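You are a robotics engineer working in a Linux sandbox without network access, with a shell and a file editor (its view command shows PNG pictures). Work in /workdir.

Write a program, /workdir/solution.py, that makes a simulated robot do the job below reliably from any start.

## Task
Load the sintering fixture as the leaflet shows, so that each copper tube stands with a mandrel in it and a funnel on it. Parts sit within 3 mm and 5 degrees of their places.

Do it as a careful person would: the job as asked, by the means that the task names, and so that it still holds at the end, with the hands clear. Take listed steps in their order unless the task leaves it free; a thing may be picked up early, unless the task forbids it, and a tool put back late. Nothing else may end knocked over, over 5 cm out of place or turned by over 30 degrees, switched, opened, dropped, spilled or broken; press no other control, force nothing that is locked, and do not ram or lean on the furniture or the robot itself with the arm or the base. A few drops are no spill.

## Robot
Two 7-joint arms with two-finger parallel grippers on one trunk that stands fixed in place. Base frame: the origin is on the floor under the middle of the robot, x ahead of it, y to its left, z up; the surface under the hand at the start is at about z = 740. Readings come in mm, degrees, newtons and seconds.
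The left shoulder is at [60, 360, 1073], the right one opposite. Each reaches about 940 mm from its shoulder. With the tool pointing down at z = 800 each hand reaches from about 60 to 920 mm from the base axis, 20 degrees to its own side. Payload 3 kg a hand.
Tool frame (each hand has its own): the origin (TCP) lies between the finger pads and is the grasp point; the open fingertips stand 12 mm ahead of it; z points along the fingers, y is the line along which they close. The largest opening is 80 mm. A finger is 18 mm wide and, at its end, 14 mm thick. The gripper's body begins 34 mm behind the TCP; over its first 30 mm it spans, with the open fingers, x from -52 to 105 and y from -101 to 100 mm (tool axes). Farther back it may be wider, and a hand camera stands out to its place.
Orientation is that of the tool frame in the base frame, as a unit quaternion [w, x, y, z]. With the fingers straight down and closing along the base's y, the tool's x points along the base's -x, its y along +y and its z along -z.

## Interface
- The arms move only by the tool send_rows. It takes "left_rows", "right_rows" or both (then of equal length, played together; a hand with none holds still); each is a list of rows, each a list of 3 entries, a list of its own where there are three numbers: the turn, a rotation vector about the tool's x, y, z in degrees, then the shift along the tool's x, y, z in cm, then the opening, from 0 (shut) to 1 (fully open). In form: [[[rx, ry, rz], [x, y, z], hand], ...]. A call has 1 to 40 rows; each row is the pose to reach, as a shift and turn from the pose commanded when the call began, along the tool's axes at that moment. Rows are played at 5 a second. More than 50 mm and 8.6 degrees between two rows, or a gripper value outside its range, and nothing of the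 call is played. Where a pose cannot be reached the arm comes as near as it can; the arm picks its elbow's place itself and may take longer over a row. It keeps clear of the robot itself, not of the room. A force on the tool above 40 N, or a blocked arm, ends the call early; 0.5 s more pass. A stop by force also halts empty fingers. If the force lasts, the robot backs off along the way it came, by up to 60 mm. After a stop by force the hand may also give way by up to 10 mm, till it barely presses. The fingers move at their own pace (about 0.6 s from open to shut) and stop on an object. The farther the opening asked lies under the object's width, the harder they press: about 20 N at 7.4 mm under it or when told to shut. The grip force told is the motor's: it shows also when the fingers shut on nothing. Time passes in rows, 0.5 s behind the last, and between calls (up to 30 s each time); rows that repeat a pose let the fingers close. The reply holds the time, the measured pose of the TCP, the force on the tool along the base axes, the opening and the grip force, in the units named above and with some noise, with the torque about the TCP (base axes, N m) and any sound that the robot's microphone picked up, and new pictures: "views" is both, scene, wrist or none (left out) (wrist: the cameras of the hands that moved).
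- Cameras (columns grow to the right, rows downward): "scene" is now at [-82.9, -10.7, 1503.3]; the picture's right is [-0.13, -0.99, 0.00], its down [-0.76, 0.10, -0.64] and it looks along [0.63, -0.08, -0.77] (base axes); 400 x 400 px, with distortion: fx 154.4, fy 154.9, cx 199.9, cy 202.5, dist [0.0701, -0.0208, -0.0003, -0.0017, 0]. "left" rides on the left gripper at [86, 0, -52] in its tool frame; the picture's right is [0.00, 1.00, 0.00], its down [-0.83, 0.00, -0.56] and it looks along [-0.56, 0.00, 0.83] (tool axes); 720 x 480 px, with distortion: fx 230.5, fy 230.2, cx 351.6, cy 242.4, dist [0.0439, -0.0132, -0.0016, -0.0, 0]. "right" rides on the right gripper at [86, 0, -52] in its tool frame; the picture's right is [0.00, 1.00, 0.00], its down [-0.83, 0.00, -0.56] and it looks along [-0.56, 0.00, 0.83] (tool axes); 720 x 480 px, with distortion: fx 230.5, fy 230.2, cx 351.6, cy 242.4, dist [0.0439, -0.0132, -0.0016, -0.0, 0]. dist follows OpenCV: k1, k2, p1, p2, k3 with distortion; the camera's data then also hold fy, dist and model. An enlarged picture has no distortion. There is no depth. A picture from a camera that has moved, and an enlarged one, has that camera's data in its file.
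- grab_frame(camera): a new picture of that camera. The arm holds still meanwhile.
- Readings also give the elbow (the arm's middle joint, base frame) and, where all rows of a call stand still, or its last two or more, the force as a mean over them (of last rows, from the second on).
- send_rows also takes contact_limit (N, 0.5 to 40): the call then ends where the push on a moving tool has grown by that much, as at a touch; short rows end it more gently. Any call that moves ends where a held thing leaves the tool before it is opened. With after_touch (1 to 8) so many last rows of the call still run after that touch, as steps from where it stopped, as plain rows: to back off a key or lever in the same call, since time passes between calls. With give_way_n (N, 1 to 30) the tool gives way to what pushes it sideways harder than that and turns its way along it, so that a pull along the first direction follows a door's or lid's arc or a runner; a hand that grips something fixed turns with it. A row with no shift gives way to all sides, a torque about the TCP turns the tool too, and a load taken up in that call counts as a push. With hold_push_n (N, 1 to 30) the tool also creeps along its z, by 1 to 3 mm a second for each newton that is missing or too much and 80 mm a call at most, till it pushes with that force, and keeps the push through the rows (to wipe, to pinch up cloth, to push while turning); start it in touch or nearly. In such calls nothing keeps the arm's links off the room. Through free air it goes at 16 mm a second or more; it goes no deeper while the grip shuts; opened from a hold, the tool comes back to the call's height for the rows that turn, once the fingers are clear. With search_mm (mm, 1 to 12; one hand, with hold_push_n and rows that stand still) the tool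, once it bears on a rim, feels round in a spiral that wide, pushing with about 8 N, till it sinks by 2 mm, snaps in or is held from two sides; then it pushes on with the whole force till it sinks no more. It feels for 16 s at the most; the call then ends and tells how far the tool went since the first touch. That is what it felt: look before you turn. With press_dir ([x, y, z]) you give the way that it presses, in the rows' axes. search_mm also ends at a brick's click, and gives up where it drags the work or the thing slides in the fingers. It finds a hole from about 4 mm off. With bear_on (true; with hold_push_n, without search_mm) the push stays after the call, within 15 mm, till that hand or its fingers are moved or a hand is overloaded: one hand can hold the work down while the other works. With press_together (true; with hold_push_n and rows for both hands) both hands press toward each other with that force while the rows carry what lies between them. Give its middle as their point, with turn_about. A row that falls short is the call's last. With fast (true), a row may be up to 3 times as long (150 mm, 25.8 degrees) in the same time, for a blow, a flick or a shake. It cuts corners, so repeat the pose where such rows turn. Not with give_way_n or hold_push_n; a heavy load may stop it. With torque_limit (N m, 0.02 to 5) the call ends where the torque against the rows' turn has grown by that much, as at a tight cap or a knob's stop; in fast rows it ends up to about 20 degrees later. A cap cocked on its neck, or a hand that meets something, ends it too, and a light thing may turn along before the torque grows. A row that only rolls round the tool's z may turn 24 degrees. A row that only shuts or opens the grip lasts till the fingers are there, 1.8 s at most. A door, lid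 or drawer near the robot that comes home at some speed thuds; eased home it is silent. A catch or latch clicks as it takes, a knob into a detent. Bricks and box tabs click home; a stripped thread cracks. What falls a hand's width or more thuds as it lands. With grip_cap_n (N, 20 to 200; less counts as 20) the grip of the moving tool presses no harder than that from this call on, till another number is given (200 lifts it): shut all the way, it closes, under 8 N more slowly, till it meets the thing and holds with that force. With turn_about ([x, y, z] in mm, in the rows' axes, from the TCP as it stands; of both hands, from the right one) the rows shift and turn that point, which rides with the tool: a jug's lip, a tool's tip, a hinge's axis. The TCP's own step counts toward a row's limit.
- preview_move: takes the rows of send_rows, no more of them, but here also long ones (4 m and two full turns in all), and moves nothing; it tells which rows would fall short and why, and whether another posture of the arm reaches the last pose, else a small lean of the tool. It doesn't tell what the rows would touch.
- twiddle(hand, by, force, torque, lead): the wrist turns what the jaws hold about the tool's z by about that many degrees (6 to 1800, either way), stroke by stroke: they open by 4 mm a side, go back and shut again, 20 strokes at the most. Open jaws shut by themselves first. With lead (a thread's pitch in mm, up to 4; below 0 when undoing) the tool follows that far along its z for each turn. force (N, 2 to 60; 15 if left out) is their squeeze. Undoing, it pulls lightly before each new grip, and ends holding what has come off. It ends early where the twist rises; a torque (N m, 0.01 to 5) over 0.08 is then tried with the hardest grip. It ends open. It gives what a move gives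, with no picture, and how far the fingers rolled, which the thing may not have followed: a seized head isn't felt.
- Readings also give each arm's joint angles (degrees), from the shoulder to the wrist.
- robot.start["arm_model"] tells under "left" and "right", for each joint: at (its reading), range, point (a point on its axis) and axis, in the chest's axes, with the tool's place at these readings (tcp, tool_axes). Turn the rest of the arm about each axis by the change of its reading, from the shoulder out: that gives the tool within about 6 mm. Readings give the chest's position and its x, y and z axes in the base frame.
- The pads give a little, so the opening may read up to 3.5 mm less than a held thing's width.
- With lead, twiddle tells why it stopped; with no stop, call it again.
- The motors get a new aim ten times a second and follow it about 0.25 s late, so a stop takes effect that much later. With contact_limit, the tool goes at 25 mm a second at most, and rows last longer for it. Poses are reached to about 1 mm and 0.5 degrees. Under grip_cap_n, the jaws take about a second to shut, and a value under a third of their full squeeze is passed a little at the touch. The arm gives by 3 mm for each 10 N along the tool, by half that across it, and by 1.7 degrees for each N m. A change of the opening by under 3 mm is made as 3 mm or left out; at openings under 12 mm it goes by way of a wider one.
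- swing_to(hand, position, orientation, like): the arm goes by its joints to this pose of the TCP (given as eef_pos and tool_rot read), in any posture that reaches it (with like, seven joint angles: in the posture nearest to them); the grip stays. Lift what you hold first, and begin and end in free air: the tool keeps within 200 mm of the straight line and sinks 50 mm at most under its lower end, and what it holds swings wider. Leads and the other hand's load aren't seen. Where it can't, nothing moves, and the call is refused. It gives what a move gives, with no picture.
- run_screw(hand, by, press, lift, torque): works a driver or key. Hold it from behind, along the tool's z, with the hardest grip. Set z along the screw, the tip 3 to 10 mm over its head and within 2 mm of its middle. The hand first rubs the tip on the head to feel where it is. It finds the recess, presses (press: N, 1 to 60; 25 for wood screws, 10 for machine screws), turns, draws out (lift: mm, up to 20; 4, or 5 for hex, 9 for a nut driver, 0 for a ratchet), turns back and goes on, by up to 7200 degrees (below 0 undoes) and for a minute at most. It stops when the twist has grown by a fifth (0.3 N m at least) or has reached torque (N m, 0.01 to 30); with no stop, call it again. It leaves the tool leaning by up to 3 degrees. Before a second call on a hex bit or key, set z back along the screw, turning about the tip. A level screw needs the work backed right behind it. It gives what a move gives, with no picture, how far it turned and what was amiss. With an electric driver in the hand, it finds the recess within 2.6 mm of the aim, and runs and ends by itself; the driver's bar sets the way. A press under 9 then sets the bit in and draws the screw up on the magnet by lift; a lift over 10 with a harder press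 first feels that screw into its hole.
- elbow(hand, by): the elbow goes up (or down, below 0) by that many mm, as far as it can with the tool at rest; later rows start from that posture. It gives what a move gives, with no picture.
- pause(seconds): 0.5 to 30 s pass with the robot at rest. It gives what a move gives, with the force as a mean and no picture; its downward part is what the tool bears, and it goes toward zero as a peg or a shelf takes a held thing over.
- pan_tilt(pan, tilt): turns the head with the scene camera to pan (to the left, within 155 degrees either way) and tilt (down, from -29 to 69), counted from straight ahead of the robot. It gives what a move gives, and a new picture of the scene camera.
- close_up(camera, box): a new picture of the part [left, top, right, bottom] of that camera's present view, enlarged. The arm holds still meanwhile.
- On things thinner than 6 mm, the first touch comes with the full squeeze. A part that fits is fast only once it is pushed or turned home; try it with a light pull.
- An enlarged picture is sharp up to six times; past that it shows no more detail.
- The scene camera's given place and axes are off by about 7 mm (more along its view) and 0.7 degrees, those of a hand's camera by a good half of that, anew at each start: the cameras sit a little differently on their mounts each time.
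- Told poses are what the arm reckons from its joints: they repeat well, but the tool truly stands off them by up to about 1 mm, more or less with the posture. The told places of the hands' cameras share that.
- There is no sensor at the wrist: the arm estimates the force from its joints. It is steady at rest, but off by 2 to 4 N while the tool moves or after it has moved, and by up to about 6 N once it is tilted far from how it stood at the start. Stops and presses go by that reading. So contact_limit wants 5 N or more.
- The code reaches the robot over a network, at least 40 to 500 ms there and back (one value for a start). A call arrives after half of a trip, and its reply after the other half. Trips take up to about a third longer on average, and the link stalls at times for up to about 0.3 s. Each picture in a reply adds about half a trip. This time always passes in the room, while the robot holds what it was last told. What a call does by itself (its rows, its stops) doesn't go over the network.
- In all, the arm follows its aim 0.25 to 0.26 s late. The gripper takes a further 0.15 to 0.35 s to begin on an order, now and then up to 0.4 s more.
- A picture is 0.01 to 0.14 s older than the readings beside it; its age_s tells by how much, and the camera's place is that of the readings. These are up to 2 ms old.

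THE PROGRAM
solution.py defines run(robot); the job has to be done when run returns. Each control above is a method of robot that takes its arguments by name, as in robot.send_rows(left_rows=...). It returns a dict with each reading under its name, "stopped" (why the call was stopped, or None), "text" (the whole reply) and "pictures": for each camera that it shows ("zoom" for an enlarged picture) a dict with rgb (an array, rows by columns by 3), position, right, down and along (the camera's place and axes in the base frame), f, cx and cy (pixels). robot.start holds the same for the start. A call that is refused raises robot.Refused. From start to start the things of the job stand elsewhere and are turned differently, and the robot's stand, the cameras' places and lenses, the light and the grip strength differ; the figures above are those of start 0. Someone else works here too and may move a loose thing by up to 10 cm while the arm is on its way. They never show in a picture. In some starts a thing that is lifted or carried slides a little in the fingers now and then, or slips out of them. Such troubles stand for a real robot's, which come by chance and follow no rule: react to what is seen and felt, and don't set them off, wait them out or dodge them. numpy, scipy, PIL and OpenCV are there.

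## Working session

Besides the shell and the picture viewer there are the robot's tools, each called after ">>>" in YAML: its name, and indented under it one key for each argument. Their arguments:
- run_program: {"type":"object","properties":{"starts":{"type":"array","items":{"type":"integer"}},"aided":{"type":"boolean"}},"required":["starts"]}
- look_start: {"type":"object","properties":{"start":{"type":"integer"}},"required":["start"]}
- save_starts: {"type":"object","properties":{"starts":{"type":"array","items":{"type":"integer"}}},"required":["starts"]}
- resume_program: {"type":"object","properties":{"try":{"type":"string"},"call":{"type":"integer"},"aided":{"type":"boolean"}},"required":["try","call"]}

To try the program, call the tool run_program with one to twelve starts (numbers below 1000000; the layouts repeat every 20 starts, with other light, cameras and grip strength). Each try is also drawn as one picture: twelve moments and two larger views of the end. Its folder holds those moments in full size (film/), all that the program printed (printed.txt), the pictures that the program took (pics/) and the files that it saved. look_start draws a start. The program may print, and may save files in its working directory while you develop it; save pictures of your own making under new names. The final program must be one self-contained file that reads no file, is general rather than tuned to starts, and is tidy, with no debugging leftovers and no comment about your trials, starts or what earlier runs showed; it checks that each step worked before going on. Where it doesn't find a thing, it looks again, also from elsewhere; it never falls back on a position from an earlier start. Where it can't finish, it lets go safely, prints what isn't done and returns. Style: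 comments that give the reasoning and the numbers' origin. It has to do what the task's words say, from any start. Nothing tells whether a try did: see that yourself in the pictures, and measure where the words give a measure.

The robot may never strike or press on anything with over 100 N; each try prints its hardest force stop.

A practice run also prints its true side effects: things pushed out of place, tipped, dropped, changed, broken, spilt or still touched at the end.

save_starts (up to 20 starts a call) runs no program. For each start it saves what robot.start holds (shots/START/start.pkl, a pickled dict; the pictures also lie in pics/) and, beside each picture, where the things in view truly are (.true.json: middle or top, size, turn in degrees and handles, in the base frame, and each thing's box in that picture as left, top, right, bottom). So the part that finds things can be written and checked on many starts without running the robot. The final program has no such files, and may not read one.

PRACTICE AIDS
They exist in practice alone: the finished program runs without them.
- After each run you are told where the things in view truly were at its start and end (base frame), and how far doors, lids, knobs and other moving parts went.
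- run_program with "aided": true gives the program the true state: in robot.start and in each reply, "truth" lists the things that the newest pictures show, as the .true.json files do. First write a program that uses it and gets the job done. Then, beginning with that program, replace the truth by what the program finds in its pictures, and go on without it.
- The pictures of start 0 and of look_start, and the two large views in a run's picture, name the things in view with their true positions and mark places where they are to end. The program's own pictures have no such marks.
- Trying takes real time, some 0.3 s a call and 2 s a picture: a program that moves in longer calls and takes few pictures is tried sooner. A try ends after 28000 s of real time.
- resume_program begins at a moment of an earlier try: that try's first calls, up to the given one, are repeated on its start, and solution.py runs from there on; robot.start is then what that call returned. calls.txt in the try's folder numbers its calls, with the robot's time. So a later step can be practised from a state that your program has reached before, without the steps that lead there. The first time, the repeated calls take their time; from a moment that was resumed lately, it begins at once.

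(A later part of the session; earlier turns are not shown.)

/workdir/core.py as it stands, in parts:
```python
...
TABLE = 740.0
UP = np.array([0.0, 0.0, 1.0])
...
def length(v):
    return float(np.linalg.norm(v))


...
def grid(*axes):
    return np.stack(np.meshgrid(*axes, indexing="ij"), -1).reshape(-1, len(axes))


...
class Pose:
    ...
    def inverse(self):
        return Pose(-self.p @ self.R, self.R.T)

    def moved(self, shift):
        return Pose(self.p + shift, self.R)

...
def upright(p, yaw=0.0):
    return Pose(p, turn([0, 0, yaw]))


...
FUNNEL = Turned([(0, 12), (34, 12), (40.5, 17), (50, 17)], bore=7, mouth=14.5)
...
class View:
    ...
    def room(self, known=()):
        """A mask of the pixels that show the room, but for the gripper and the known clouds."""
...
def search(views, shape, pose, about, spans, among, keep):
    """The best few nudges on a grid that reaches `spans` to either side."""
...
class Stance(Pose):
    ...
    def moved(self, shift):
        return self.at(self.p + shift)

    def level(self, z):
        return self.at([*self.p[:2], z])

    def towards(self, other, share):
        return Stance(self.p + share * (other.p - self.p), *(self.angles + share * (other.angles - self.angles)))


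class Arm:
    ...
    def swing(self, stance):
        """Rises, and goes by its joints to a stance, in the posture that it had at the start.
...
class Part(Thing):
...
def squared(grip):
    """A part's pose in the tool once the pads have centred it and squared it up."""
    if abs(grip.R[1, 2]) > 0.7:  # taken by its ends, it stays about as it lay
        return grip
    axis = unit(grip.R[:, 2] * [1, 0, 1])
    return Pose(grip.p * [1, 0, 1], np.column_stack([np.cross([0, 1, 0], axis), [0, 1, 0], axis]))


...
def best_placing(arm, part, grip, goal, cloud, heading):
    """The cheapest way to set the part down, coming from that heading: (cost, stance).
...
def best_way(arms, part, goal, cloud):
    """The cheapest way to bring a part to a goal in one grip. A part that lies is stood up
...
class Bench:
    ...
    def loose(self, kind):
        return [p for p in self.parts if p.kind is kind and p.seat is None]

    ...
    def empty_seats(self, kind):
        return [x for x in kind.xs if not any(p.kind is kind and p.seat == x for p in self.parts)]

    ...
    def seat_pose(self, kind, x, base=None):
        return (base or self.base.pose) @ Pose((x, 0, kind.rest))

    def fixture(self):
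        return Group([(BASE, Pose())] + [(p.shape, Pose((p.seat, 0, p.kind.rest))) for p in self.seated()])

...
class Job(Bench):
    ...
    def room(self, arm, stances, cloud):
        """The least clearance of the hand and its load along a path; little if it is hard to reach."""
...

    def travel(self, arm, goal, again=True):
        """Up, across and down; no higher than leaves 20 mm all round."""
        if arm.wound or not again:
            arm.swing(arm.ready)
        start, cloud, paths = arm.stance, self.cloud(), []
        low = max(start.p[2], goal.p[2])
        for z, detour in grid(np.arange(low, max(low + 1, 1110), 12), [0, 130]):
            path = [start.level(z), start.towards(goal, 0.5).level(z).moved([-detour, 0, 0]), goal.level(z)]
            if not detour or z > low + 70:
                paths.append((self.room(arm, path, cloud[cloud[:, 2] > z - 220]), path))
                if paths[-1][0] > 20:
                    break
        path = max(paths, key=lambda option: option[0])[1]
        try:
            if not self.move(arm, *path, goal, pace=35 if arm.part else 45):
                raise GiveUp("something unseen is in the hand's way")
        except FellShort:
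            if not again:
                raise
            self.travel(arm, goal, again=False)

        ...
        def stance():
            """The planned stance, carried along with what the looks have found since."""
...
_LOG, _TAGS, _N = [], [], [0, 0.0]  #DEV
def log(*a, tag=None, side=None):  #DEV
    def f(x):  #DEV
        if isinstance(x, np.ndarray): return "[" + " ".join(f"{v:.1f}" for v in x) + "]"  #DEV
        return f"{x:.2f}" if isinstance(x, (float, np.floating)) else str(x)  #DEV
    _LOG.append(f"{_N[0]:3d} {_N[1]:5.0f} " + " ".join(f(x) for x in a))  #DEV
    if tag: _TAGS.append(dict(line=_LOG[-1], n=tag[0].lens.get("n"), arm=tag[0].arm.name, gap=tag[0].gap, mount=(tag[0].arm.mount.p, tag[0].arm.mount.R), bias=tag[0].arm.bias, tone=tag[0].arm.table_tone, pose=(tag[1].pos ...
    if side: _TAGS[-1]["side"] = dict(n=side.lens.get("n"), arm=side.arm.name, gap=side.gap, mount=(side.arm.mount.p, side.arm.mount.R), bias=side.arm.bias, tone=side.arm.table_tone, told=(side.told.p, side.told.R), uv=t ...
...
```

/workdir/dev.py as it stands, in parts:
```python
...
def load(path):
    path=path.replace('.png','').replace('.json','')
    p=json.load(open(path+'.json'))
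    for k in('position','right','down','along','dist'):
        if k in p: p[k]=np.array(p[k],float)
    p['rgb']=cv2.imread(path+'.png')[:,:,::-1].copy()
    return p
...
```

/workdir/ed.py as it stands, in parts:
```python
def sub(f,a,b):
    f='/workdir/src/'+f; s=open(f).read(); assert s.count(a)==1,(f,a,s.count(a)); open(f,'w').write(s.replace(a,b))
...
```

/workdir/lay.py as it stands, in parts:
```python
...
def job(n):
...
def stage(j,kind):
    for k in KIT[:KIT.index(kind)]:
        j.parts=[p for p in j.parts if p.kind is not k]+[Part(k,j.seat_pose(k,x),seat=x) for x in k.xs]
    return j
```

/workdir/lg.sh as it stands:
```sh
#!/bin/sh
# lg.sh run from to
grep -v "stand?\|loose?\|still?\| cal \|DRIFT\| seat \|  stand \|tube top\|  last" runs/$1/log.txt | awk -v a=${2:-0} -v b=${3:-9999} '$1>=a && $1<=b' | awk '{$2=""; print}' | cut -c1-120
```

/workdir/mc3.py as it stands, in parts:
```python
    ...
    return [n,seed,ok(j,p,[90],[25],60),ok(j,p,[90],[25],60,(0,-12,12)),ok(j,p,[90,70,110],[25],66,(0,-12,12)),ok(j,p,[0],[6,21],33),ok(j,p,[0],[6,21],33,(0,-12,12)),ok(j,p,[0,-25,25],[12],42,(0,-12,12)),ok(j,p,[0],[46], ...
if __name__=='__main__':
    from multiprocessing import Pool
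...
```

>>> run_program:
  starts: [114,115,116,117,118,119,120,122,141,163,135,127]

```text
start 114: the program ran to its end; ended at 578 s after 321 calls; force stops 0; side effects: none; picture: runs/090_start114/film.png
truly, at the start (base frame, mm): ceramic post middle [484.0, 186.0, 792.0], turned -124.0 degrees; ceramic post middle [459.0, 149.0, 792.0], turned -124.0 degrees; guide bar middle [469.0, -48.0, 746.0], turned 130.0 degrees; swaged tube middle [600.0, 225.0, 801.0], turned -81.0 degrees; swaged tube middle [607.0, 182.0, 801.0], turned -81.0 degrees; swaged tube middle [613.0, 138.0, 801.0], turned -81.0 degrees; steel mandrel middle [693.0, -148.0, 813.0], turned -102.0 degrees; steel mandrel middle [684.0, -191.0, 813.0], turned -102.0 degrees; steel mandrel middle [675.0, -234.0, 813.0], turned -102.0 degrees; powder funnel middle [584.0, -336.0, 765.0], turned -97.0 degrees; powder funnel middle [491.0, -376.0, 765.0], turned 13.0 degrees; powder funnel middle [498.0, -445.0, 765.0], turned -64.0 degrees; mandrel stand middle [684.0, -191.0, 755.0], turned -102.0 degrees; tube stand middle [607.0, 182.0, 755.0], turned -81.0 degrees; post stand middle [471.0, 168.0, 755.0], turned -124.0 degrees; sintering leaflet middle [857.0, -99.0, 873.0], turned -94.0 degrees
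truly, at the end (base frame, mm): ceramic post middle [610.0, -145.0, 791.0], turned -168.0 degrees; ceramic post middle [610.0, 45.0, 791.0], turned -124.0 degrees; guide bar middle [610.0, -50.0, 819.0], turned 90.0 degrees; swaged tube middle [610.0, -98.0, 803.0], turned -97.0 degrees; swaged tube middle [610.0, -50.0, 803.0], turned -82.0 degrees; swaged tube middle [610.0, -2.0, 803.0], turned -82.0 degrees; steel mandrel middle [610.0, -99.0, 823.0], turned -101.0 degrees; steel mandrel middle [610.0, -3.0, 823.0], turned -102.0 degrees; steel mandrel middle [610.0, -51.0, 823.0], turned -96.0 degrees; powder funnel middle [610.0, -50.0, 850.0], turned -19.0 degrees; powder funnel middle [610.0, -2.0, 850.0], turned 75.0 degrees; powder funnel middle [611.0, -98.0, 850.0], turned 11.0 degrees
A mandrel slipped out of the fingers.
The fixture is loaded.

start 115: the program ran to its end; ended at 577 s after 302 calls; force stops 0; side effects: none; picture: runs/090_start115/film.png
truly, at the start (base frame, mm): ceramic post middle [584.0, 253.0, 792.0], turned -98.0 degrees; ceramic post middle [578.0, 209.0, 792.0], turned -98.0 degrees; guide bar middle [626.0, -30.0, 746.0], turned 53.0 degrees; swaged tube middle [761.0, 227.0, 801.0], turned -98.0 degrees; swaged tube middle [755.0, 183.0, 801.0], turned -98.0 degrees; swaged tube middle [748.0, 139.0, 801.0], turned -98.0 degrees; steel mandrel middle [748.0, -259.0, 813.0], turned -88.0 degrees; steel mandrel middle [749.0, -303.0, 813.0], turned -88.0 degrees; steel mandrel middle [751.0, -347.0, 813.0], turned -88.0 degrees; powder funnel middle [876.0, -338.0, 765.0], turned 68.0 degrees; powder funnel middle [660.0, -177.0, 765.0], turned -139.0 degrees; powder funnel middle [556.0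, -330.0, 765.0], turned -61.0 degrees; post stand middle [581.0, 231.0, 755.0], turned -98.0 degrees; mandrel stand middle [749.0, -303.0, 755.0], turned -88.0 degrees; tube stand middle [755.0, 183.0, 755.0], turned -98.0 degrees
truly, at the end (base frame, mm): ceramic post middle [760.0, 45.0, 791.0], turned -8.0 degrees; ceramic post middle [760.0, -145.0, 791.0], turned -158.0 degrees; guide bar middle [760.0, -50.0, 819.0], turned 90.0 degrees; swaged tube middle [760.0, -98.0, 803.0], turned -53.0 degrees; swaged tube middle [760.0, -50.0, 803.0], turned -9.0 degrees; swaged tube middle [760.0, -2.0, 803.0], turned -53.0 degrees; steel mandrel middle [760.0, -50.0, 823.0], turned -135.0 degrees; steel mandrel middle [760.0, -97.0, 824.0], turned -105.0 degrees; steel mandrel middle [760.0, -2.0, 823.0], turned -116.0 degrees; powder funnel middle [761.0, -97.0, 850.0], turned 114.0 degrees; powder funnel middle [760.0, -2.0, 850.0], turned 116.0 degrees; powder funnel middle [760.0, -50.0, 850.0], turned -166.0 degrees
The fixture is loaded.

start 116: the program ran to its end; ended at 824 s after 365 calls; force stops 0; side effects: none; picture: runs/090_start116/film.png
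truly, at the start (base frame, mm): ceramic post middle [540.0, 385.0, 792.0], turned -72.0 degrees; ceramic post middle [554.0, 344.0, 792.0], turned -72.0 degrees; guide bar middle [507.0, 159.0, 746.0], turned -141.0 degrees; swaged tube middle [734.0, 350.0, 801.0], turned -115.0 degrees; swaged tube middle [716.0, 310.0, 801.0], turned -115.0 degrees; swaged tube middle [697.0, 270.0, 801.0], turned -115.0 degrees; steel mandrel middle [594.0, -103.0, 813.0], turned -59.0 degrees; steel mandrel middle [617.0, -140.0, 813.0], turned -59.0 degrees; steel mandrel middle [640.0, -178.0, 813.0], turned -59.0 degrees; powder funnel middle [733.0, -17.0, 765.0], turned 0.0 degrees; powder funnel middle [504.0, -354.0, 765.0], turned 39.0 degrees; powder funnel middle [772.0, -161.0, 765.0], turned 129.0 degrees; post stand middle [547.0, 364.0, 755.0], turned -72.0 degrees; tube stand middle [716.0, 310.0, 755.0], turned -115.0 degrees
truly, at the end (base frame, mm): ceramic post middle [660.0, 145.0, 791.0], turned -89.0 degrees; ceramic post middle [660.0, -45.0, 791.0], turned -146.0 degrees; guide bar middle [659.0, 50.0, 819.0], turned -90.0 degrees; swaged tube middle [660.0, 50.0, 803.0], turned -160.0 degrees; swaged tube middle [660.0, 98.0, 803.0], turned -159.0 degrees; swaged tube middle [660.0, 2.0, 803.0], turned -131.0 degrees; steel mandrel middle [659.0, 98.0, 824.0], turned -41.0 degrees; steel mandrel middle [660.0, 2.0, 824.0], turned -45.0 degrees; steel mandrel middle [659.0, 49.0, 823.0], turned -13.0 degrees; powder funnel middle [659.0, 97.0, 850.0], turned 97.0 degrees; powder funnel middle [660.0, 3.0, 850.0], turned 116.0 degrees; powder funnel middle [660.0, 49.0, 850.0], turned 174.0 degrees; post stand middle [547.0, 364.0, 755.0], turned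 -72.0 degrees
A funnel slipped out of the fingers.
The fixture is loaded.

start 117: the program ran to its end; ended at 573 s after 312 calls; force stops 0; side effects: none; picture: runs/090_start117/film.png
truly, at the start (base frame, mm): ceramic post middle [616.0, 247.0, 792.0], turned -95.0 degrees; ceramic post middle [612.0, 204.0, 792.0], turned -95.0 degrees; guide bar middle [574.0, 41.0, 746.0], turned -116.0 degrees; swaged tube middle [723.0, 243.0, 801.0], turned -60.0 degrees; swaged tube middle [745.0, 204.0, 801.0], turned -60.0 degrees; swaged tube middle [767.0, 166.0, 801.0], turned -60.0 degrees; steel mandrel middle [681.0, -253.0, 813.0], turned -80.0 degrees; steel mandrel middle [689.0, -296.0, 813.0], turned -80.0 degrees; steel mandrel middle [697.0, -339.0, 813.0], turned -80.0 degrees; powder funnel middle [511.0, -118.0, 765.0], turned 160.0 degrees; powder funnel middle [530.0, -371.0, 765.0], turned 33.0 degrees; powder funnel middle [581.0, -111.0, 765.0], turned -21.0 degrees; post stand middle [614.0, 226.0, 755.0], turned -95.0 degrees; mandrel stand middle [689.0, -296.0, 755.0], turned -80.0 degrees; tube stand middle [745.0, 204.0, 755.0], turned -60.0 degrees
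truly, at the end (base frame, mm): ceramic post middle [710.0, 95.0, 791.0], turned -65.0 degrees; ceramic post middle [710.0, -95.0, 791.0], turned -50.0 degrees; guide bar middle [710.0, 0.0, 819.0], turned -90.0 degrees; swaged tube middle [710.0, 0.0, 803.0], turned -75.0 degrees; swaged tube middle [710.0, -48.0, 803.0], turned -45.0 degrees; swaged tube middle [710.0, 48.0, 803.0], turned -60.0 degrees; steel mandrel middle [710.0, 0.0, 823.0], turned -66.0 degrees; steel mandrel middle [710.0, 47.0, 824.0], turned -139.0 degrees; steel mandrel middle [710.0, -48.0, 823.0], turned -64.0 degrees; powder funnel middle [710.0, 0.0, 850.0], turned 145.0 degrees; powder funnel middle [710.0, 47.0, 850.0], turned -72.0 degrees; powder funnel middle [711.0, -48.0, 850.0], turned -6.0 degrees
The fixture is loaded.

start 118: the program ran to its end; ended at 762 s after 419 calls; force stops 0; side effects: sin funnel2 on the floor; picture: runs/090_start118/film.png
truly, at the start (base frame, mm): ceramic post middle [635.0, 301.0, 792.0], turned -93.0 degrees; ceramic post middle [633.0, 258.0, 792.0], turned -93.0 degrees; guide bar middle [542.0, 117.0, 746.0], turned -37.0 degrees; swaged tube middle [748.0, 296.0, 801.0], turned -75.0 degrees; swaged tube middle [760.0, 253.0, 801.0], turned -75.0 degrees; swaged tube middle [771.0, 211.0, 801.0], turned -75.0 degrees; steel mandrel middle [631.0, -246.0, 813.0], turned -75.0 degrees; steel mandrel middle [643.0, -289.0, 813.0], turned -75.0 degrees; steel mandrel middle [654.0, -331.0, 813.0], turned -75.0 degrees; powder funnel middle [624.0, -175.0, 765.0], turned 28.0 degrees; powder funnel middle [600.0, -94.0, 765.0], turned 69.0 degrees; powder funnel middle [532.0, -126.0, 765.0], turned -156.0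 degrees; mandrel stand middle [643.0, -289.0, 755.0], turned -75.0 degrees
truly, at the end (base frame, mm): ceramic post middle [710.0, -145.0, 791.0], turned -23.0 degrees; ceramic post middle [710.0, 45.0, 791.0], turned -93.0 degrees; guide bar middle [710.0, -50.0, 819.0], turned -90.0 degrees; swaged tube middle [710.0, -50.0, 803.0], turned -60.0 degrees; swaged tube middle [710.0, -98.0, 803.0], turned -30.0 degrees; swaged tube middle [710.0, -2.0, 803.0], turned -91.0 degrees; steel mandrel middle [710.0, -98.0, 823.0], turned -75.0 degrees; steel mandrel middle [711.0, -50.0, 823.0], turned -29.0 degrees; steel mandrel middle [710.0, -2.0, 823.0], turned -15.0 degrees; powder funnel middle [711.0, -50.0, 850.0], turned 28.0 degrees; powder funnel middle [710.0, -3.0, 850.0], turned 108.0 degrees; powder funnel middle [511.0, 195.0, 15.0], turned -157.0 degrees
A funnel slipped out of the fingers.
Not finished: no further funnel is to be found in reach. Not put in: 1 x funnel.

start 119: the program ran to its end; ended at 586 s after 305 calls; force stops 0; side effects: none; picture: runs/090_start119/film.png
truly, at the start (base frame, mm): ceramic post middle [608.0, 300.0, 792.0], turned -89.0 degrees; ceramic post middle [609.0, 256.0, 792.0], turned -89.0 degrees; guide bar middle [504.0, -223.0, 746.0], turned -96.0 degrees; swaged tube middle [745.0, 307.0, 801.0], turned -59.0 degrees; swaged tube middle [767.0, 269.0, 801.0], turned -59.0 degrees; swaged tube middle [790.0, 231.0, 801.0], turned -59.0 degrees; steel mandrel middle [743.0, -235.0, 813.0], turned -127.0 degrees; steel mandrel middle [717.0, -270.0, 813.0], turned -127.0 degrees; steel mandrel middle [690.0, -305.0, 813.0], turned -127.0 degrees; powder funnel middle [599.0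, 2.0, 765.0], turned 158.0 degrees; powder funnel middle [527.0, 85.0, 765.0], turned -171.0 degrees; powder funnel middle [610.0, -162.0, 765.0], turned -141.0 degrees; post stand middle [609.0, 278.0, 755.0], turned -89.0 degrees; mandrel stand middle [717.0, -270.0, 755.0], turned -127.0 degrees; tube stand middle [767.0, 269.0, 755.0], turned -59.0 degrees
truly, at the end (base frame, mm): ceramic post middle [710.0, -95.0, 791.0], turned -12.0 degrees; ceramic post middle [710.0, 95.0, 791.0], turned -90.0 degrees; guide bar middle [710.0, 0.0, 819.0], turned -90.0 degrees; swaged tube middle [710.0, 0.0, 803.0], turned -89.0 degrees; swaged tube middle [711.0, -48.0, 803.0], turned -45.0 degrees; swaged tube middle [710.0, 47.0, 803.0], turned -60.0 degrees; steel mandrel middle [709.0, 48.0, 823.0], turned -172.0 degrees; steel mandrel middle [710.0, 0.0, 823.0], turned -116.0 degrees; steel mandrel middle [710.0, -48.0, 823.0], turned -109.0 degrees; powder funnel middle [710.0, 47.0, 850.0], turned 128.0 degrees; powder funnel middle [710.0, 0.0, 850.0], turned -171.0 degrees; powder funnel middle [711.0, -48.0, 850.0], turned -97.0 degrees
The fixture is loaded.

start 120: the program ran to its end; ended at 635 s after 307 calls; force stops 0; side effects: none; picture: runs/090_start120/film.png
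truly, at the start (base frame, mm): ceramic post middle [459.0, 247.0, 792.0], turned -61.0 degrees; ceramic post middle [481.0, 209.0, 792.0], turned -61.0 degrees; guide bar middle [446.0, 22.0, 746.0], turned -93.0 degrees; swaged tube middle [581.0, 294.0, 801.0], turned -90.0 degrees; swaged tube middle [582.0, 250.0, 801.0], turned -90.0 degrees; swaged tube middle [582.0, 206.0, 801.0], turned -90.0 degrees; steel mandrel middle [487.0, -217.0, 813.0], turned -83.0 degrees; steel mandrel middle [493.0, -261.0, 813.0], turned -83.0 degrees; steel mandrel middle [498.0, -305.0, 813.0], turned -83.0 degrees; powder funnel middle [385.0, -179.0, 765.0], turned 0.0 degrees; powder funnel middle [551.0, -445.0, 765.0], turned 131.0 degrees; powder funnel middle [383.0, -349.0, 765.0], turned 141.0 degrees; mandrel stand middle [493.0, -261.0, 755.0], turned -83.0 degrees; post stand middle [470.0, 228.0, 755.0], turned -61.0 degrees; tube stand middle [582.0, 250.0, 755.0], turned -90.0 degrees; sintering leaflet middle [817.0, -32.0, 873.0], turned -108.0 degrees
truly, at the end (base frame, mm): ceramic post middle [610.0, -145.0, 791.0], turned -120.0 degrees; ceramic post middle [610.0, 45.0, 791.0], turned -77.0 degrees; guide bar middle [610.0, -50.0, 819.0], turned -90.0 degrees; swaged tube middle [611.0, -98.0, 803.0], turned -120.0 degrees; swaged tube middle [610.0, -50.0, 803.0], turned -90.0 degrees; swaged tube middle [610.0, -2.0, 803.0], turned -90.0 degrees; steel mandrel middle [609.0, -2.0, 823.0], turned -68.0 degrees; steel mandrel middle [611.0, -98.0, 824.0], turned -95.0 degrees; steel mandrel middle [610.0, -50.0, 823.0], turned -50.0 degrees; powder funnel middle [610.0, -2.0, 850.0], turned 15.0 degrees; powder funnel middle [610.0, -51.0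, 850.0], turned -157.0 degrees; powder funnel middle [611.0, -99.0, 850.0], turned 78.0 degrees; mandrel stand middle [493.0, -261.0, 755.0], turned -83.0 degrees; post stand middle [470.0, 228.0, 755.0], turned -61.0 degrees
The fixture is loaded.

start 122: the program ran to its end; ended at 562 s after 317 calls; force stops 0; side effects: none; picture: runs/090_start122/film.png
truly, at the start (base frame, mm): ceramic post middle [521.0, 178.0, 792.0], turned -84.0 degrees; ceramic post middle [525.0, 134.0, 792.0], turned -84.0 degrees; guide bar middle [530.0, -261.0, 746.0], turned 94.0 degrees; swaged tube middle [693.0, 118.0, 801.0], turned -78.0 degrees; swaged tube middle [702.0, 75.0, 801.0], turned -78.0 degrees; swaged tube middle [711.0, 32.0, 801.0], turned -78.0 degrees; steel mandrel middle [638.0, -400.0, 813.0], turned -93.0 degrees; steel mandrel middle [636.0, -444.0, 813.0], turned -93.0 degrees; steel mandrel middle [634.0, -488.0, 813.0], turned -93.0 degrees; powder funnel middle [466.0, 18.0, 765.0], turned -68.0 degrees; powder funnel middle [718.0, -442.0, 765.0], turned 136.0 degrees; powder funnel middle [436.0, -287.0, 765.0], turned -34.0 degrees; mandrel stand middle [636.0, -444.0, 755.0], turned -93.0 degrees; post stand middle [523.0, 156.0, 755.0], turned -84.0 degrees; tube stand middle [702.0, 75.0, 755.0], turned -78.0 degrees; sintering leaflet middle [936.0, -157.0, 873.0], turned -84.0 degrees
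truly, at the end (base frame, mm): ceramic post middle [660.0, -245.0, 791.0], turned -130.0 degrees; ceramic post middle [660.0, -55.0, 791.0], turned -98.0 degrees; guide bar middle [660.0, -151.0, 819.0], turned 90.0 degrees; swaged tube middle [660.0, -102.0, 803.0], turned -93.0 degrees; swaged tube middle [660.0, -150.0, 803.0], turned -31.0 degrees; swaged tube middle [660.0, -198.0, 803.0], turned -30.0 degrees; steel mandrel middle [660.0, -199.0, 823.0], turned -79.0 degrees; steel mandrel middle [660.0, -150.0, 823.0], turned -33.0 degrees; steel mandrel middle [660.0, -103.0, 823.0], turned -33.0 degrees; powder funnel middle [660.0, -151.0, 850.0], turned -52.0 degrees; powder funnel middle [659.0, -198.0, 850.0], turned -179.0 degrees; powder funnel middle [660.0, -103.0, 850.0], turned -94.0 degrees
The fixture is loaded.

start 141: the program ran to its end; ended at 630 s after 327 calls; force stops 0; side effects: none; picture: runs/090_start141/film.png
truly, at the start (base frame, mm): ceramic post middle [535.0, 264.0, 792.0], turned -100.0 degrees; ceramic post middle [528.0, 221.0, 792.0], turned -100.0 degrees; guide bar middle [550.0, -40.0, 746.0], turned -142.0 degrees; swaged tube middle [746.0, 355.0, 801.0], turned -107.0 degrees; swaged tube middle [733.0, 313.0, 801.0], turned -107.0 degrees; swaged tube middle [721.0, 271.0, 801.0], turned -107.0 degrees; steel mandrel middle [791.0, -180.0, 813.0], turned -89.0 degrees; steel mandrel middle [791.0, -224.0, 813.0], turned -89.0 degrees; steel mandrel middle [792.0, -268.0, 813.0], turned -89.0 degrees; powder funnel middle [511.0, -199.0, 765.0], turned 125.0 degrees; powder funnel middle [773.0, -379.0, 765.0], turned -161.0 degrees; powder funnel middle [582.0, -190.0, 765.0],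 turned -128.0 degrees; post stand middle [532.0, 243.0, 755.0], turned -100.0 degrees; mandrel stand middle [791.0, -224.0, 755.0], turned -89.0 degrees; tube stand middle [733.0, 313.0, 755.0], turned -107.0 degrees
truly, at the end (base frame, mm): ceramic post middle [710.0, -45.0, 791.0], turned -70.0 degrees; ceramic post middle [710.0, 145.0, 791.0], turned -85.0 degrees; guide bar middle [710.0, 50.0, 819.0], turned -90.0 degrees; swaged tube middle [710.0, 2.0, 803.0], turned -165.0 degrees; swaged tube middle [710.0, 50.0, 803.0], turned -135.0 degrees; swaged tube middle [710.0, 97.0, 803.0], turned -108.0 degrees; steel mandrel middle [710.0, 49.0, 824.0], turned -104.0 degrees; steel mandrel middle [710.0, 1.0, 823.0], turned -89.0 degrees; steel mandrel middle [709.0, 96.0, 823.0], turned -92.0 degrees; powder funnel middle [710.0, 1.0, 850.0], turned 126.0 degrees; powder funnel middle [711.0, 49.0, 850.0], turned -176.0 degrees; powder funnel middle [710.0, 97.0, 850.0], turned -128.0 degrees
The fixture is loaded.

start 163: the program ran to its end; ended at 703 s after 337 calls; force stops 0; side effects: none; picture: runs/090_start163/film.png
truly, at the start (base frame, mm): ceramic post middle [505.0, 153.0, 792.0], turned -99.0 degrees; ceramic post middle [498.0, 109.0, 792.0], turned -99.0 degrees; guide bar middle [757.0, 1.0, 746.0], turned 90.0 degrees; swaged tube middle [722.0, 271.0, 801.0], turned -120.0 degrees; swaged tube middle [700.0, 233.0, 801.0], turned -120.0 degrees; swaged tube middle [677.0, 195.0, 801.0], turned -120.0 degrees; steel mandrel middle [568.0, -207.0, 813.0], turned -97.0 degrees; steel mandrel middle [563.0, -251.0, 813.0], turned -97.0 degrees; steel mandrel middle [558.0, -295.0, 813.0], turned -97.0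 degrees; powder funnel middle [608.0, 53.0, 765.0], turned 38.0 degrees; powder funnel middle [560.0, -49.0, 765.0], turned -138.0 degrees; powder funnel middle [618.0, -404.0, 765.0], turned -4.0 degrees; mandrel stand middle [563.0, -251.0, 755.0], turned -97.0 degrees; tube stand middle [700.0, 233.0, 755.0], turned -120.0 degrees; post stand middle [502.0, 131.0, 755.0], turned -99.0 degrees
truly, at the end (base frame, mm): ceramic post middle [660.0, -145.0, 791.0], turned -86.0 degrees; ceramic post middle [660.0, 45.0, 791.0], turned -115.0 degrees; guide bar middle [660.0, -50.0, 819.0], turned 90.0 degrees; swaged tube middle [660.0, -98.0, 803.0], turned -165.0 degrees; swaged tube middle [660.0, -50.0, 803.0], turned -165.0 degrees; swaged tube middle [660.0, -2.0, 803.0], turned -135.0 degrees; steel mandrel middle [661.0, -98.0, 823.0], turned -115.0 degrees; steel mandrel middle [660.0, -50.0, 823.0], turned -114.0 degrees; steel mandrel middle [660.0, -3.0, 823.0], turned -70.0 degrees; powder funnel middle [661.0, -50.0, 850.0], turned 139.0 degrees; powder funnel middle [661.0, -98.0, 850.0], turned -109.0 degrees; powder funnel middle [660.0, -3.0, 850.0], turned 64.0 degrees
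A funnel slipped out of the fingers.
The fixture is loaded.

start 135: the program ran to its end; ended at 547 s after 304 calls; force stops 0; side effects: none; picture: runs/090_start135/film.png
truly, at the start (base frame, mm): ceramic post middle [584.0, 253.0, 792.0], turned -98.0 degrees; ceramic post middle [578.0, 209.0, 792.0], turned -98.0 degrees; guide bar middle [626.0, -30.0, 746.0], turned 53.0 degrees; swaged tube middle [761.0, 227.0, 801.0], turned -98.0 degrees; swaged tube middle [755.0, 183.0, 801.0], turned -98.0 degrees; swaged tube middle [748.0, 139.0, 801.0], turned -98.0 degrees; steel mandrel middle [748.0, -259.0, 813.0], turned -88.0 degrees; steel mandrel middle [749.0, -303.0, 813.0], turned -88.0 degrees; steel mandrel middle [751.0, -347.0, 813.0], turned -88.0 degrees; powder funnel middle [876.0, -338.0, 765.0], turned 68.0 degrees; powder funnel middle [660.0, -177.0, 765.0], turned -139.0 degrees; powder funnel middle [556.0, -330.0, 765.0], turned -61.0 degrees; mandrel stand middle [749.0, -303.0, 755.0], turned -88.0 degrees
truly, at the end (base frame, mm): ceramic post middle [760.0, 45.0, 791.0], turned -8.0 degrees; ceramic post middle [760.0, -145.0, 791.0], turned -158.0 degrees; guide bar middle [760.0, -50.0, 819.0], turned 90.0 degrees; swaged tube middle [760.0, -98.0, 803.0], turned -53.0 degrees; swaged tube middle [760.0, -50.0, 803.0], turned -9.0 degrees; swaged tube middle [760.0, -2.0, 803.0], turned -52.0 degrees; steel mandrel middle [760.0, -50.0, 823.0], turned -135.0 degrees; steel mandrel middle [760.0, -99.0, 823.0], turned -105.0 degrees; steel mandrel middle [760.0, -2.0, 823.0], turned -116.0 degrees; powder funnel middle [761.0, -98.0, 850.0], turned 113.0 degrees; powder funnel middle [760.0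, -3.0, 850.0], turned 116.0 degrees; powder funnel middle [760.0, -51.0, 850.0], turned -166.0 degrees
The fixture is loaded.

start 127: the program ran to its end; ended at 550 s after 302 calls; force stops 0; side effects: none; picture: runs/090_start127/film.png
truly, at the start (base frame, mm): ceramic post middle [579.0, 334.0, 792.0], turned -74.0 degrees; ceramic post middle [591.0, 292.0, 792.0], turned -74.0 degrees; guide bar middle [576.0, 43.0, 746.0], turned -124.0 degrees; swaged tube middle [711.0, 355.0, 801.0], turned -78.0 degrees; swaged tube middle [720.0, 312.0, 801.0], turned -78.0 degrees; swaged tube middle [729.0, 269.0, 801.0], turned -78.0 degrees; steel mandrel middle [681.0, -141.0, 813.0], turned -78.0 degrees; steel mandrel middle [690.0, -184.0, 813.0], turned -78.0 degrees; steel mandrel middle [699.0, -227.0, 813.0], turned -78.0 degrees; powder funnel middle [495.0, -167.0, 765.0], turned -157.0 degrees; powder funnel middle [702.0, -397.0, 765.0], turned 129.0 degrees; powder funnel middle [836.0, -250.0, 765.0], turned 55.0 degrees; post stand middle [585.0, 313.0, 755.0], turned -74.0 degrees; mandrel stand middle [690.0, -184.0, 755.0], turned -78.0 degrees; tube stand middle [720.0, 312.0, 755.0], turned -78.0 degrees
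truly, at the end (base frame, mm): ceramic post middle [710.0, -45.0, 791.0], turned -43.0 degrees; ceramic post middle [710.0, 145.0, 791.0], turned -90.0 degrees; guide bar middle [710.0, 50.0, 819.0], turned -90.0 degrees; swaged tube middle [710.0, 50.0, 803.0], turned -77.0 degrees; swaged tube middle [710.0, 98.0, 803.0], turned -64.0 degrees; swaged tube middle [710.0, 2.0, 803.0], turned -63.0 degrees; steel mandrel middle [709.0, 97.0, 823.0], turned -95.0 degrees; steel mandrel middle [709.0, 50.0, 823.0], turned -139.0 degrees; steel mandrel middle [711.0, 2.0, 823.0], turned -65.0 degrees; powder funnel middle [710.0, 2.0, 850.0], turned -157.0 degrees; powder funnel middle [709.0, 98.0, 850.0], turned 84.0 degrees; powder funnel middle [710.0, 50.0, 850.0], turned 100.0 degrees
The fixture is loaded.
```

```bash
cd /workdir; grep -h SLIPPED runs/090_*/log.txt | cut -c1-200; echo; n=$(grep SLIPPED runs/090_start118/log.txt | awk '{print $1}'); sh lg.sh 090_start118 $((n-14)) $((n+30)); python - <<E
import pickle,numpy as np
s,c,_=pickle.load(open('runs/090_start118/rec.pkl','rb'))
for i in range($n-4,$n+3):
    name,k,r=c[i]; h='left' if 'left_rows' in k else 'right'
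    print(i+1,name,h,len(k.get(h+'_rows',[])),r['clock'],r[h+'_eef_pos'],r[h+'_finger_gap'],r['stopped'],r.get('heard'))
E
```

```text
220   387 SLIPPED [674.4 -233.2 912.1] [0.2 -0.1 45.7] 0.00 []
 61   142 SLIPPED [443.9 -189.7 942.5] [-290.2 -173.5 156.8] 0.00 ['heard: thud']
266   495 SLIPPED [544.7 -116.9 998.1] [12.7 9.4 212.1] 0.00 ['heard: thud']
286   595 SLIPPED [617.8 -403.4 830.5] [-0.5 2.7 44.5] 0.00 []

254  swing right [0.3 0.2 -0.2]
256  swing left [0.4 -0.4 0.1]
260  sight [0.6 0.2 -0.1] 0.00 0.81 0.81
263  steady [-0.5 0.2 0.8] 0.00 0.73
264  grip 32.80 [-0.5 -0.0 45.2] [0.3 0.8 0.3]
265  put 48.00 0.49 -45.00 -0.06
266  STOP left [544.7 -116.9 998.1] stopped in row 6 (left hand): the held thing left the tool; the commanded pose is no
266  SLIPPED [544.7 -116.9 998.1] [12.7 9.4 212.1] 0.00 ['heard: thud']
285  swing left [0.2 -0.3 -0.2]
287  swing right [-0.3 -0.5 -0.3]Traceback (most recent call last):
  File "<stdin>", line 5, in <module>
KeyError: 'clock'
```

```bash
cd /workdir && python - <<'E'
import glob,re,pickle,numpy as np
np.set_printoptions(suppress=True,precision=0,linewidth=170)
rows=[]
for f in sorted(glob.glob('runs/0[5-9]*/log.txt')):
    L=open(f).read().split('\n')
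    if any('DROP' in l or 'inject' in l for l in L): continue
    kind=None
    for l in L:
        m=re.search(r' pick (\w+)',l)
        if m: kind=m.group(1)
        if 'SLIPPED' in l:
            v=[np.array(x.split(),float) for x in re.findall(r'\[([-\d. ]+)\]',l)[:2]]
            rows.append((f.split('/')[1],kind,v[0],v[1]))
for r in rows: print(*r)
print(len(rows),'slips')
E
```

```text
082_start72 guide [ 531. -196.  797.] [ 0.  1. 44.]
082_start72 tube [760. 216. 888.] [ 1. -0. 45.]
083_start103 funnel [ 630. -301.  998.] [ 12. 106. 212.]
084_start74 funnel [ 491. -376.  832.] [ 1.  2. 46.]
084_start76 guide [524. 173. 798.] [ 0. -1. 45.]
085_start78 tube [772. 211. 888.] [ 1. -0. 45.]
085_start88 tube [699. 119. 889.] [-0.  0. 46.]
085_start88 funnel [498.   1. 950.] [  0.  -0. 164.]
085_start88 funnel [ 546. -249.  998.] [115. 254. 212.]
090_start114 mandrel [ 674. -233.  912.] [ 0. -0. 46.]
090_start116 funnel [ 444. -190.  942.] [-290. -174.  157.]
090_start118 funnel [ 545. -117.  998.] [ 13.   9. 212.]
090_start163 funnel [ 618. -403.  830.] [-0.  3. 44.]
13 slips
```

```bash
cd /workdir && cat slides.py | head -30; python - <<'E'
import glob,re,numpy as np,collections
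np.set_printoptions(suppress=True,precision=1,linewidth=170)
N=collections.Counter(); S=collections.defaultdict(list); ex=None
for f in sorted(glob.glob('runs/0[2-9]*/log.txt')):
    L=open(f).read().split('\n')
    if any('DROP' in l or 'inject' in l for l in L): continue
    kind=None
    for l in L:
        m=re.search(r' pick (\w+)',l)
        if m: kind=m.group(1); N[kind]+=1
        if ' held' in l: ex=l
        if 'SLIPPED' in l:
            v=[np.array(x.split(),float) for x in re.findall(r'\[([-\d. ]+)\]',l)[:2]]
            if len(v)>1: S[kind].append(round(float(abs(v[1][2])+np.hypot(*v[1][:2]))))
print(N); print(dict(S)); print(ex)
E
grep -n "held" src/*.py | grep DEV | cut -c1-260
```

```text
import glob,re,numpy as np,collections
N=collections.Counter()
for f in sorted(glob.glob('runs/*/log.txt')):
    run=f.split('/')[1]; L=open(f).read().split('\n')
    if run<'010' or run[:3] in('013','015'): continue
    ev=[]; inj=False; n=0
    for k,l in enumerate(L):
        w=l[10:].split()
        if not w: continue
        if w[0]=='pick': kind=w[1]; inj=False
        if w[0]=='grip': N[kind]+=1; n+=1
        if w[0]=='inject': inj=True
        if 'SLID' in l and not inj:
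            v=[np.array(m.split(),float) for m in re.findall(r'\[([-\d. ]+)\]',l)]
            d=max(v[:2],key=lambda a:abs(a[2]))
            if abs(d[2])>2.5: ev.append(f'{kind}:{-d[2]:.0f}')
        if w[0]=='SLIPPED' and 'DROP' not in L[k-1]: ev.append(kind+':OUT')
    if ev: print(run,n,' '.join(ev))
print(N)
Counter({'funnel': 214, 'tube': 192, 'mandrel': 189, 'post': 131, 'guide': 79})
{'mandrel': [46, 46, 46], 'funnel': [46, 48, 344, 318, 47, 165, 491, 495, 228, 47], 'post': [45], 'tube': [45, 45, 44, 46, 46, 47], 'guide': [45, 46]}
286   595 STOP right [617.8 -403.4 830.5] stopped in row 5 (right hand): the held thing left the tool; the commanded pose is now the measured one
```

```bash
cd /workdir && python slides.py | awk '{printf "%s;  ", $0} END{print ""}' | cut -c1-3500; grep -n "SLID" src/*.py | cut -c1-330
```

```text
010_start0 6 guide:-5 tube:OUT;  011_start0 12 tube:-11 tube:-11;  011_start1 12 guide:-4;  011_start12 7 mandrel:6;  011_start15 9 mandrel:OUT mandrel:3;  012_start0 13 tube:OUT;  012_start2 13 funnel:OUT;  012_start3 12 guide:3;  012_start9 10 mandrel:24 mandrel:-8;  018_start30 13 tube:OUT;  020_start31 4 post:OUT;  034_start11 14 post:4 mandrel:OUT funnel:OUT;  034_start14 13 funnel:OUT funnel:OUT;  034_start54 12 mandrel:19;  035_start42 6 tube:-11;  043_start61 10 guide:3;  044_start67 16 post:OUT funnel:OUT;  045_start101 2 post:OUT;  045_start50 16 guide:4 funnel:OUT;  046_start53 14 tube:OUT;  046_start55 12 tube:26;  047_start56 13 guide:5;  047_start59 13 mandrel:OUT;  047_start60 12 post:28;  047_start62 13 tube:OUT;  048_start65 14 tube:OUT tube:OUT;  082_start72 14 guide:OUT tube:OUT;  083_start103 14 funnel:OUT;  084_start71 12 post:21;  084_start74 13 funnel:OUT;  084_start76 14 guide:OUT;  085_start78 13 tube:OUT;  085_start85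 12 post:25 guide:3;  085_start88 15 tube:OUT funnel:OUT funnel:OUT;  086_start71 12 tube:25;  089_start108 12 post:31;  090_start114 13 guide:3 mandrel:OUT;  090_start116 15 funnel:OUT post:22;  090_start118 12 funnel:OUT;  090_start163 14 guide:3 funnel:OUT;  Counter({'funnel': 360, 'tube': 315, 'mandrel': 298, 'post': 232, 'guide': 122});  
src/b_vision.py:280:    log("  hand", "SLID" if found is slid else "", about.into(firm.pose.p) - about.into((tool @ grip).p), firm.support, about.into(slid.pose.p) - about.into((tool @ grip).p), slid.support, np.array([Fit(found.pose, [t]).support * 100 for t in found.traces]), tag=(own[-1], found), side=side)  #DEV
src/z_dev.py:29:    if "SLIDE" not in MODE or "PIN" in MODE and part.kind is not POSTS: return lambda g: g  #DEV
```

```bash
cd /workdir && python - <<'E'
import glob,re,pickle,numpy as np
np.set_printoptions(suppress=True,precision=1,linewidth=170)
def gaps(c,a,b):
    out=[]
    for name,k,r in c[a:b]:
        if name!='send_rows': continue
        h='left' if 'left_rows' in k else 'right'
        out.append(f"z{r[h+'_eef_pos'][2]:.0f}:{r[h+'_finger_gap']}/{r[h+'_finger_force']}({len(k[h+'_rows'])}r)"+(' '+re.search(r'row \d+',r['stopped']).group(0) if r['stopped'] and 'row' in r['stopped'] else ''))
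    return '  '.join(out)
for f in sorted(glob.glob('runs/0[3-9]*/log.txt')):
    L=open(f).read().split('\n')
    if any('DROP' in l or 'inject' in l for l in L): continue
    c=None
    for i,l in enumerate(L):
        w=l[10:].split()
        if not w: continue
        if w[0]=='pick': kind=w[1]; pk=' '.join(w[2:])
        if w[0]=='grip': g=int(l[:3])
        big='SLID' in l and max(abs(float(m.split()[2])) for m in re.findall(r'\[([-\d. ]+)\]',l)[:2])>15
        if (w[0]=='SLIPPED' and kind=='funnel') or big:
            try: c=c or pickle.load(open(f[:-7]+'rec.pkl','rb'))[1]
            except Exception as e: continue
            print(f.split('/')[1],kind,'slid' if big else 'OUT',gaps(c,g-1,int(l[:3])))
E
```

```text
034_start11 funnel OUT z785:32.9/21.5(2r)  z830:2.6/0.1(5r) row 5
034_start14 funnel OUT z785:32.6/26.8(2r)  z830:0.0/20.4(5r) row 5
034_start14 funnel OUT z755:33.0/26.8(2r)  z800:33.0/27.2(5r)  z834:0.0/21.2(27r) row 22
034_start54 mandrel slid z866:7.0/44.9(2r)  z912:5.8/45.2(5r)  z1032:5.8/45.0(10r)  z1007:5.8/45.6(5r)
047_start60 post slid z809:17.8/32.5(2r)  z854:7.0/32.7(5r)  z878:6.8/32.3(9r)  z854:6.8/31.8(5r)
083_start103 funnel OUT z785:33.2/25.4(2r)  z830:33.2/25.2(5r)  z997:0.0/17.6(19r) row 9
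084_start71 post slid z810:17.6/43.7(2r)  z854:6.8/43.9(5r)  z886:6.8/44.4(9r)  z861:6.8/44.2(5r)
084_start74 funnel OUT z785:32.7/21.1(2r)  z831:0.0/12.8(5r) row 5
085_start85 post slid z807:17.8/32.7(2r)  z853:7.0/32.4(5r)  z883:7.0/33.1(13r)  z858:7.0/33.1(5r)
085_start88 funnel OUT z785:33.2/38.2(2r)  z830:33.2/38.0(5r)  z950:0.0/29.5(13r) row 4
085_start88 funnel OUT z785:33.0/38.8(2r)  z830:33.0/37.9(5r)  z998:0.0/28.7(21r) row 14
086_start71 tube slid z842:11.2/43.9(2r)  z887:10.6/43.5(5r)  z982:10.6/44.0(14r)  z957:10.6/44.2(5r)
089_start108 post slid z809:17.8/25.1(2r)  z854:6.9/24.4(5r)  z885:6.9/24.6(9r)  z860:6.9/24.7(5r)
090_start116 funnel OUT z785:33.3/27.3(2r)  z829:33.3/27.0(5r)  z941:0.0/21.6(29r) row 25
090_start116 post slid z808:18.0/27.5(2r)  z853:7.1/26.8(5r)  z885:7.1/27.1(11r)  z860:7.1/27.0(5r)
090_start118 funnel OUT z786:32.8/24.2(2r)  z831:32.8/24.1(5r)  z998:0.0/18.7(15r) row 6
090_start163 funnel OUT z785:33.2/36.4(2r)  z830:0.0/27.9(5r) row 5
```

```bash
cd /workdir && rm -rf src_v2d && cp -r src src_v2d && python - <<'E'
from ed import sub
sub('f_job.py','''    def travel(self, arm, goal, again=True):
        """Up, across and down; no higher than leaves 20 mm all round."""
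        if arm.wound or not again:
            arm.swing(arm.ready)
        start, cloud, paths = arm.stance, self.cloud(), []
        low = max(start.p[2], goal.p[2])
        for z, detour in grid(np.arange(low, max(low + 1, 1110), 12), [0, 130]):
            path = [start.level(z), start.towards(goal, 0.5).level(z).moved([-detour, 0, 0]), goal.level(z)]
            if not detour or z > low + 70:
                paths.append((self.room(arm, path, cloud[cloud[:, 2] > z - 220]), path))
                if paths[-1][0] > 20:
                    break
        path = max(paths, key=lambda option: option[0])[1]
''','''    def routes(self, arm, goal):
        """Paths that end on or over the goal, the lowest first: up and across, or round by the
        front. A funnel that falls from high up bounces and rolls far, so it crosses the table
        just over the height of its like, and rises only beside the fixture."""
        start = arm.stance
        low, apart = max(start.p[2], goal.p[2]), length((goal.p - start.p)[:2])
        if arm.part and arm.part.kind is FUNNELS:
            for short, z in grid([70, 105, 140, 180], TABLE + FUNNELS.hold + FUNNEL.height + np.array([20, 38])):
                if short < apart and start.p[2] < z < low:
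                    foot = goal.towards(start, short / apart)
                    yield [start.level(z), foot.level(z), foot.level(low), goal]
        for z, detour in grid(np.arange(low, max(low + 1, 1110), 12), [0, 130]):
            if not detour or z > low + 70:
                yield [start.level(z), start.towards(goal, 0.5).level(z).moved([-detour, 0, 0]), goal.level(z)]

    def travel(self, arm, goal, again=True):
        """Goes by the first route that leaves 20 mm all round, or else by the roomiest."""
        if arm.wound or not again:
            arm.swing(arm.ready)
        cloud, paths = self.cloud(), []
        for path in self.routes(arm, goal):
            paths.append((self.room(arm, path, cloud[cloud[:, 2] > path[0].p[2] - 220]), path))
            if paths[-1][0] > 20:
                break
        path = max(paths, key=lambda option: option[0])[1]
        if arm.part and arm.part.kind is FUNNELS and goal.p[2] > arm.stance.p[2] + 60: log("  route", len(paths), max(o[0] for o in paths), path[0].p[2], length((path[1].p - goal.p)[:2]), length((path[0].p - goal.p)[:2]))  #DEV
''')
E
sh build.sh; cat > t41.py <<'E'
import lay,core,time
from core import *
def one(n):
    j=lay.stage(lay.job(n),FUNNELS); out=[]
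    if not j.leaflet.pose: j.leaflet.pose=upright([706,165,TABLE],-109)
    while j.loose(FUNNELS):
        ways=[(min(best_way(j.arms,p,j.seat_pose(FUNNELS,x),j.cloud(p)) for p in j.loose(FUNNELS)),x) for x in j.empty_seats(FUNNELS)]
        ways=[w for w in ways if w[0].part]
        if not ways: break
        w,x=max(ways,key=lambda o:o[0]); a,p=w.arm,w.part; seat=j.seat_pose(FUNNELS,x)
        p.grip=squared(w.stance.inverse()@p.pose); j.parts.remove(p); a.part=p; a.gap=33; a.opening=0; a.stance=w.stance.moved(45*UP); a.wound=False
        s=best_placing(a,p,p.grip,seat,j.cloud(),w.stance.heading)[1]; j.move=lambda *a,**k:True
        t=time.time(); j.travel(a,s.moved((66.5+61)*UP)); out.append(' '.join(core._LOG[-1].split()[3:]).replace('.00','')+f' {time.time()-t:.1f}s')
        a.part=None; j.parts.append(Part(FUNNELS,seat,seat=x))
    return f'{n}: '+' | '.join(re.sub(r'\.\d\d','',o) for o in out)
import re
if __name__=='__main__':
    from multiprocessing import Pool
    with Pool(2) as P: print('\n'.join(P.map(one,range(20))))
E
python t41.py
```

```text
0: 6 25 874 140 286 0.6s | 7 22 856 180 399 1.1s | 4 22 874 105 338 0.5s
1: 6 24 874 140 282 0.4s | 7 30 856 180 272 0.6s | 9 46 998 240 481 1.2s
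2: 5 30 856 140 250 0.6s | 7 44 856 180 256 0.7s | 4 22 874 105 291 0.5s
3: 2 22 874 70 111 0.2s | 9 46 998 202 404 1.3s | 5 46 998 57 115 0.6s
4: 5 46 998 68 136 0.6s | 3 20 856 105 137 0.2s | 9 46 998 185 371 1.5s
5: 5 34 856 140 265 0.6s | 5 26 856 140 195 0.4s | 6 23 874 140 379 0.9s
6: 3 20 856 105 161 0.2s | 9 46 998 157 314 1.0s | 3 21 856 105 119 0.5s
7: 5 36 856 140 273 0.3s | 9 46 998 247 495 1.3s | 7 31 856 180 325 1.1s
8: 4 26 874 105 125 0.5s | 5 31 856 140 152 0.4s | 7 21 856 180 483 0.8s
9: 9 46 998 117 234 1.2s | 5 25 856 140 355 0.6s
10: 6 23 874 140 243 0.6s | 3 39 856 105 108 0.3s | 7 22 856 180 460 1.1s
11: 7 24 856 180 213 0.6s | 5 21 856 140 211 0.4s | 5 25 856 140 239 0.5s
12: 9 46 998 182 365 1.4s | 7 25 856 180 356 1.1s | 4 23 874 105 316 0.7s
13: 2 24 874 70 118 0.2s | 7 31 856 180 451 1.0s
14: 5 28 856 140 239 0.6s | 8 23 874 180 410 1.3s | 8 21 874 180 392 1.2s
15: 8 24 874 180 201 1.5s | 4 26 874 105 346 0.7s | 9 46 998 133 266 1.3s
16: 9 46 998 141 282 1.5s | 7 25 856 180 433 0.9s | 2 30 874 70 75 0.4s
17: 2 21 874 70 143 0.1s | 5 25 856 140 231 0.4s | 7 28 856 180 456 1.0s
18: 1 22 856 70 110 0.1s | 5 34 856 140 151 0.4s | 6 32 874 140 216 0.4s
19: 4 20 874 105 201 0.3s | 3 32 856 105 120 0.2s | 3 32 856 105 151 0.3s
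```

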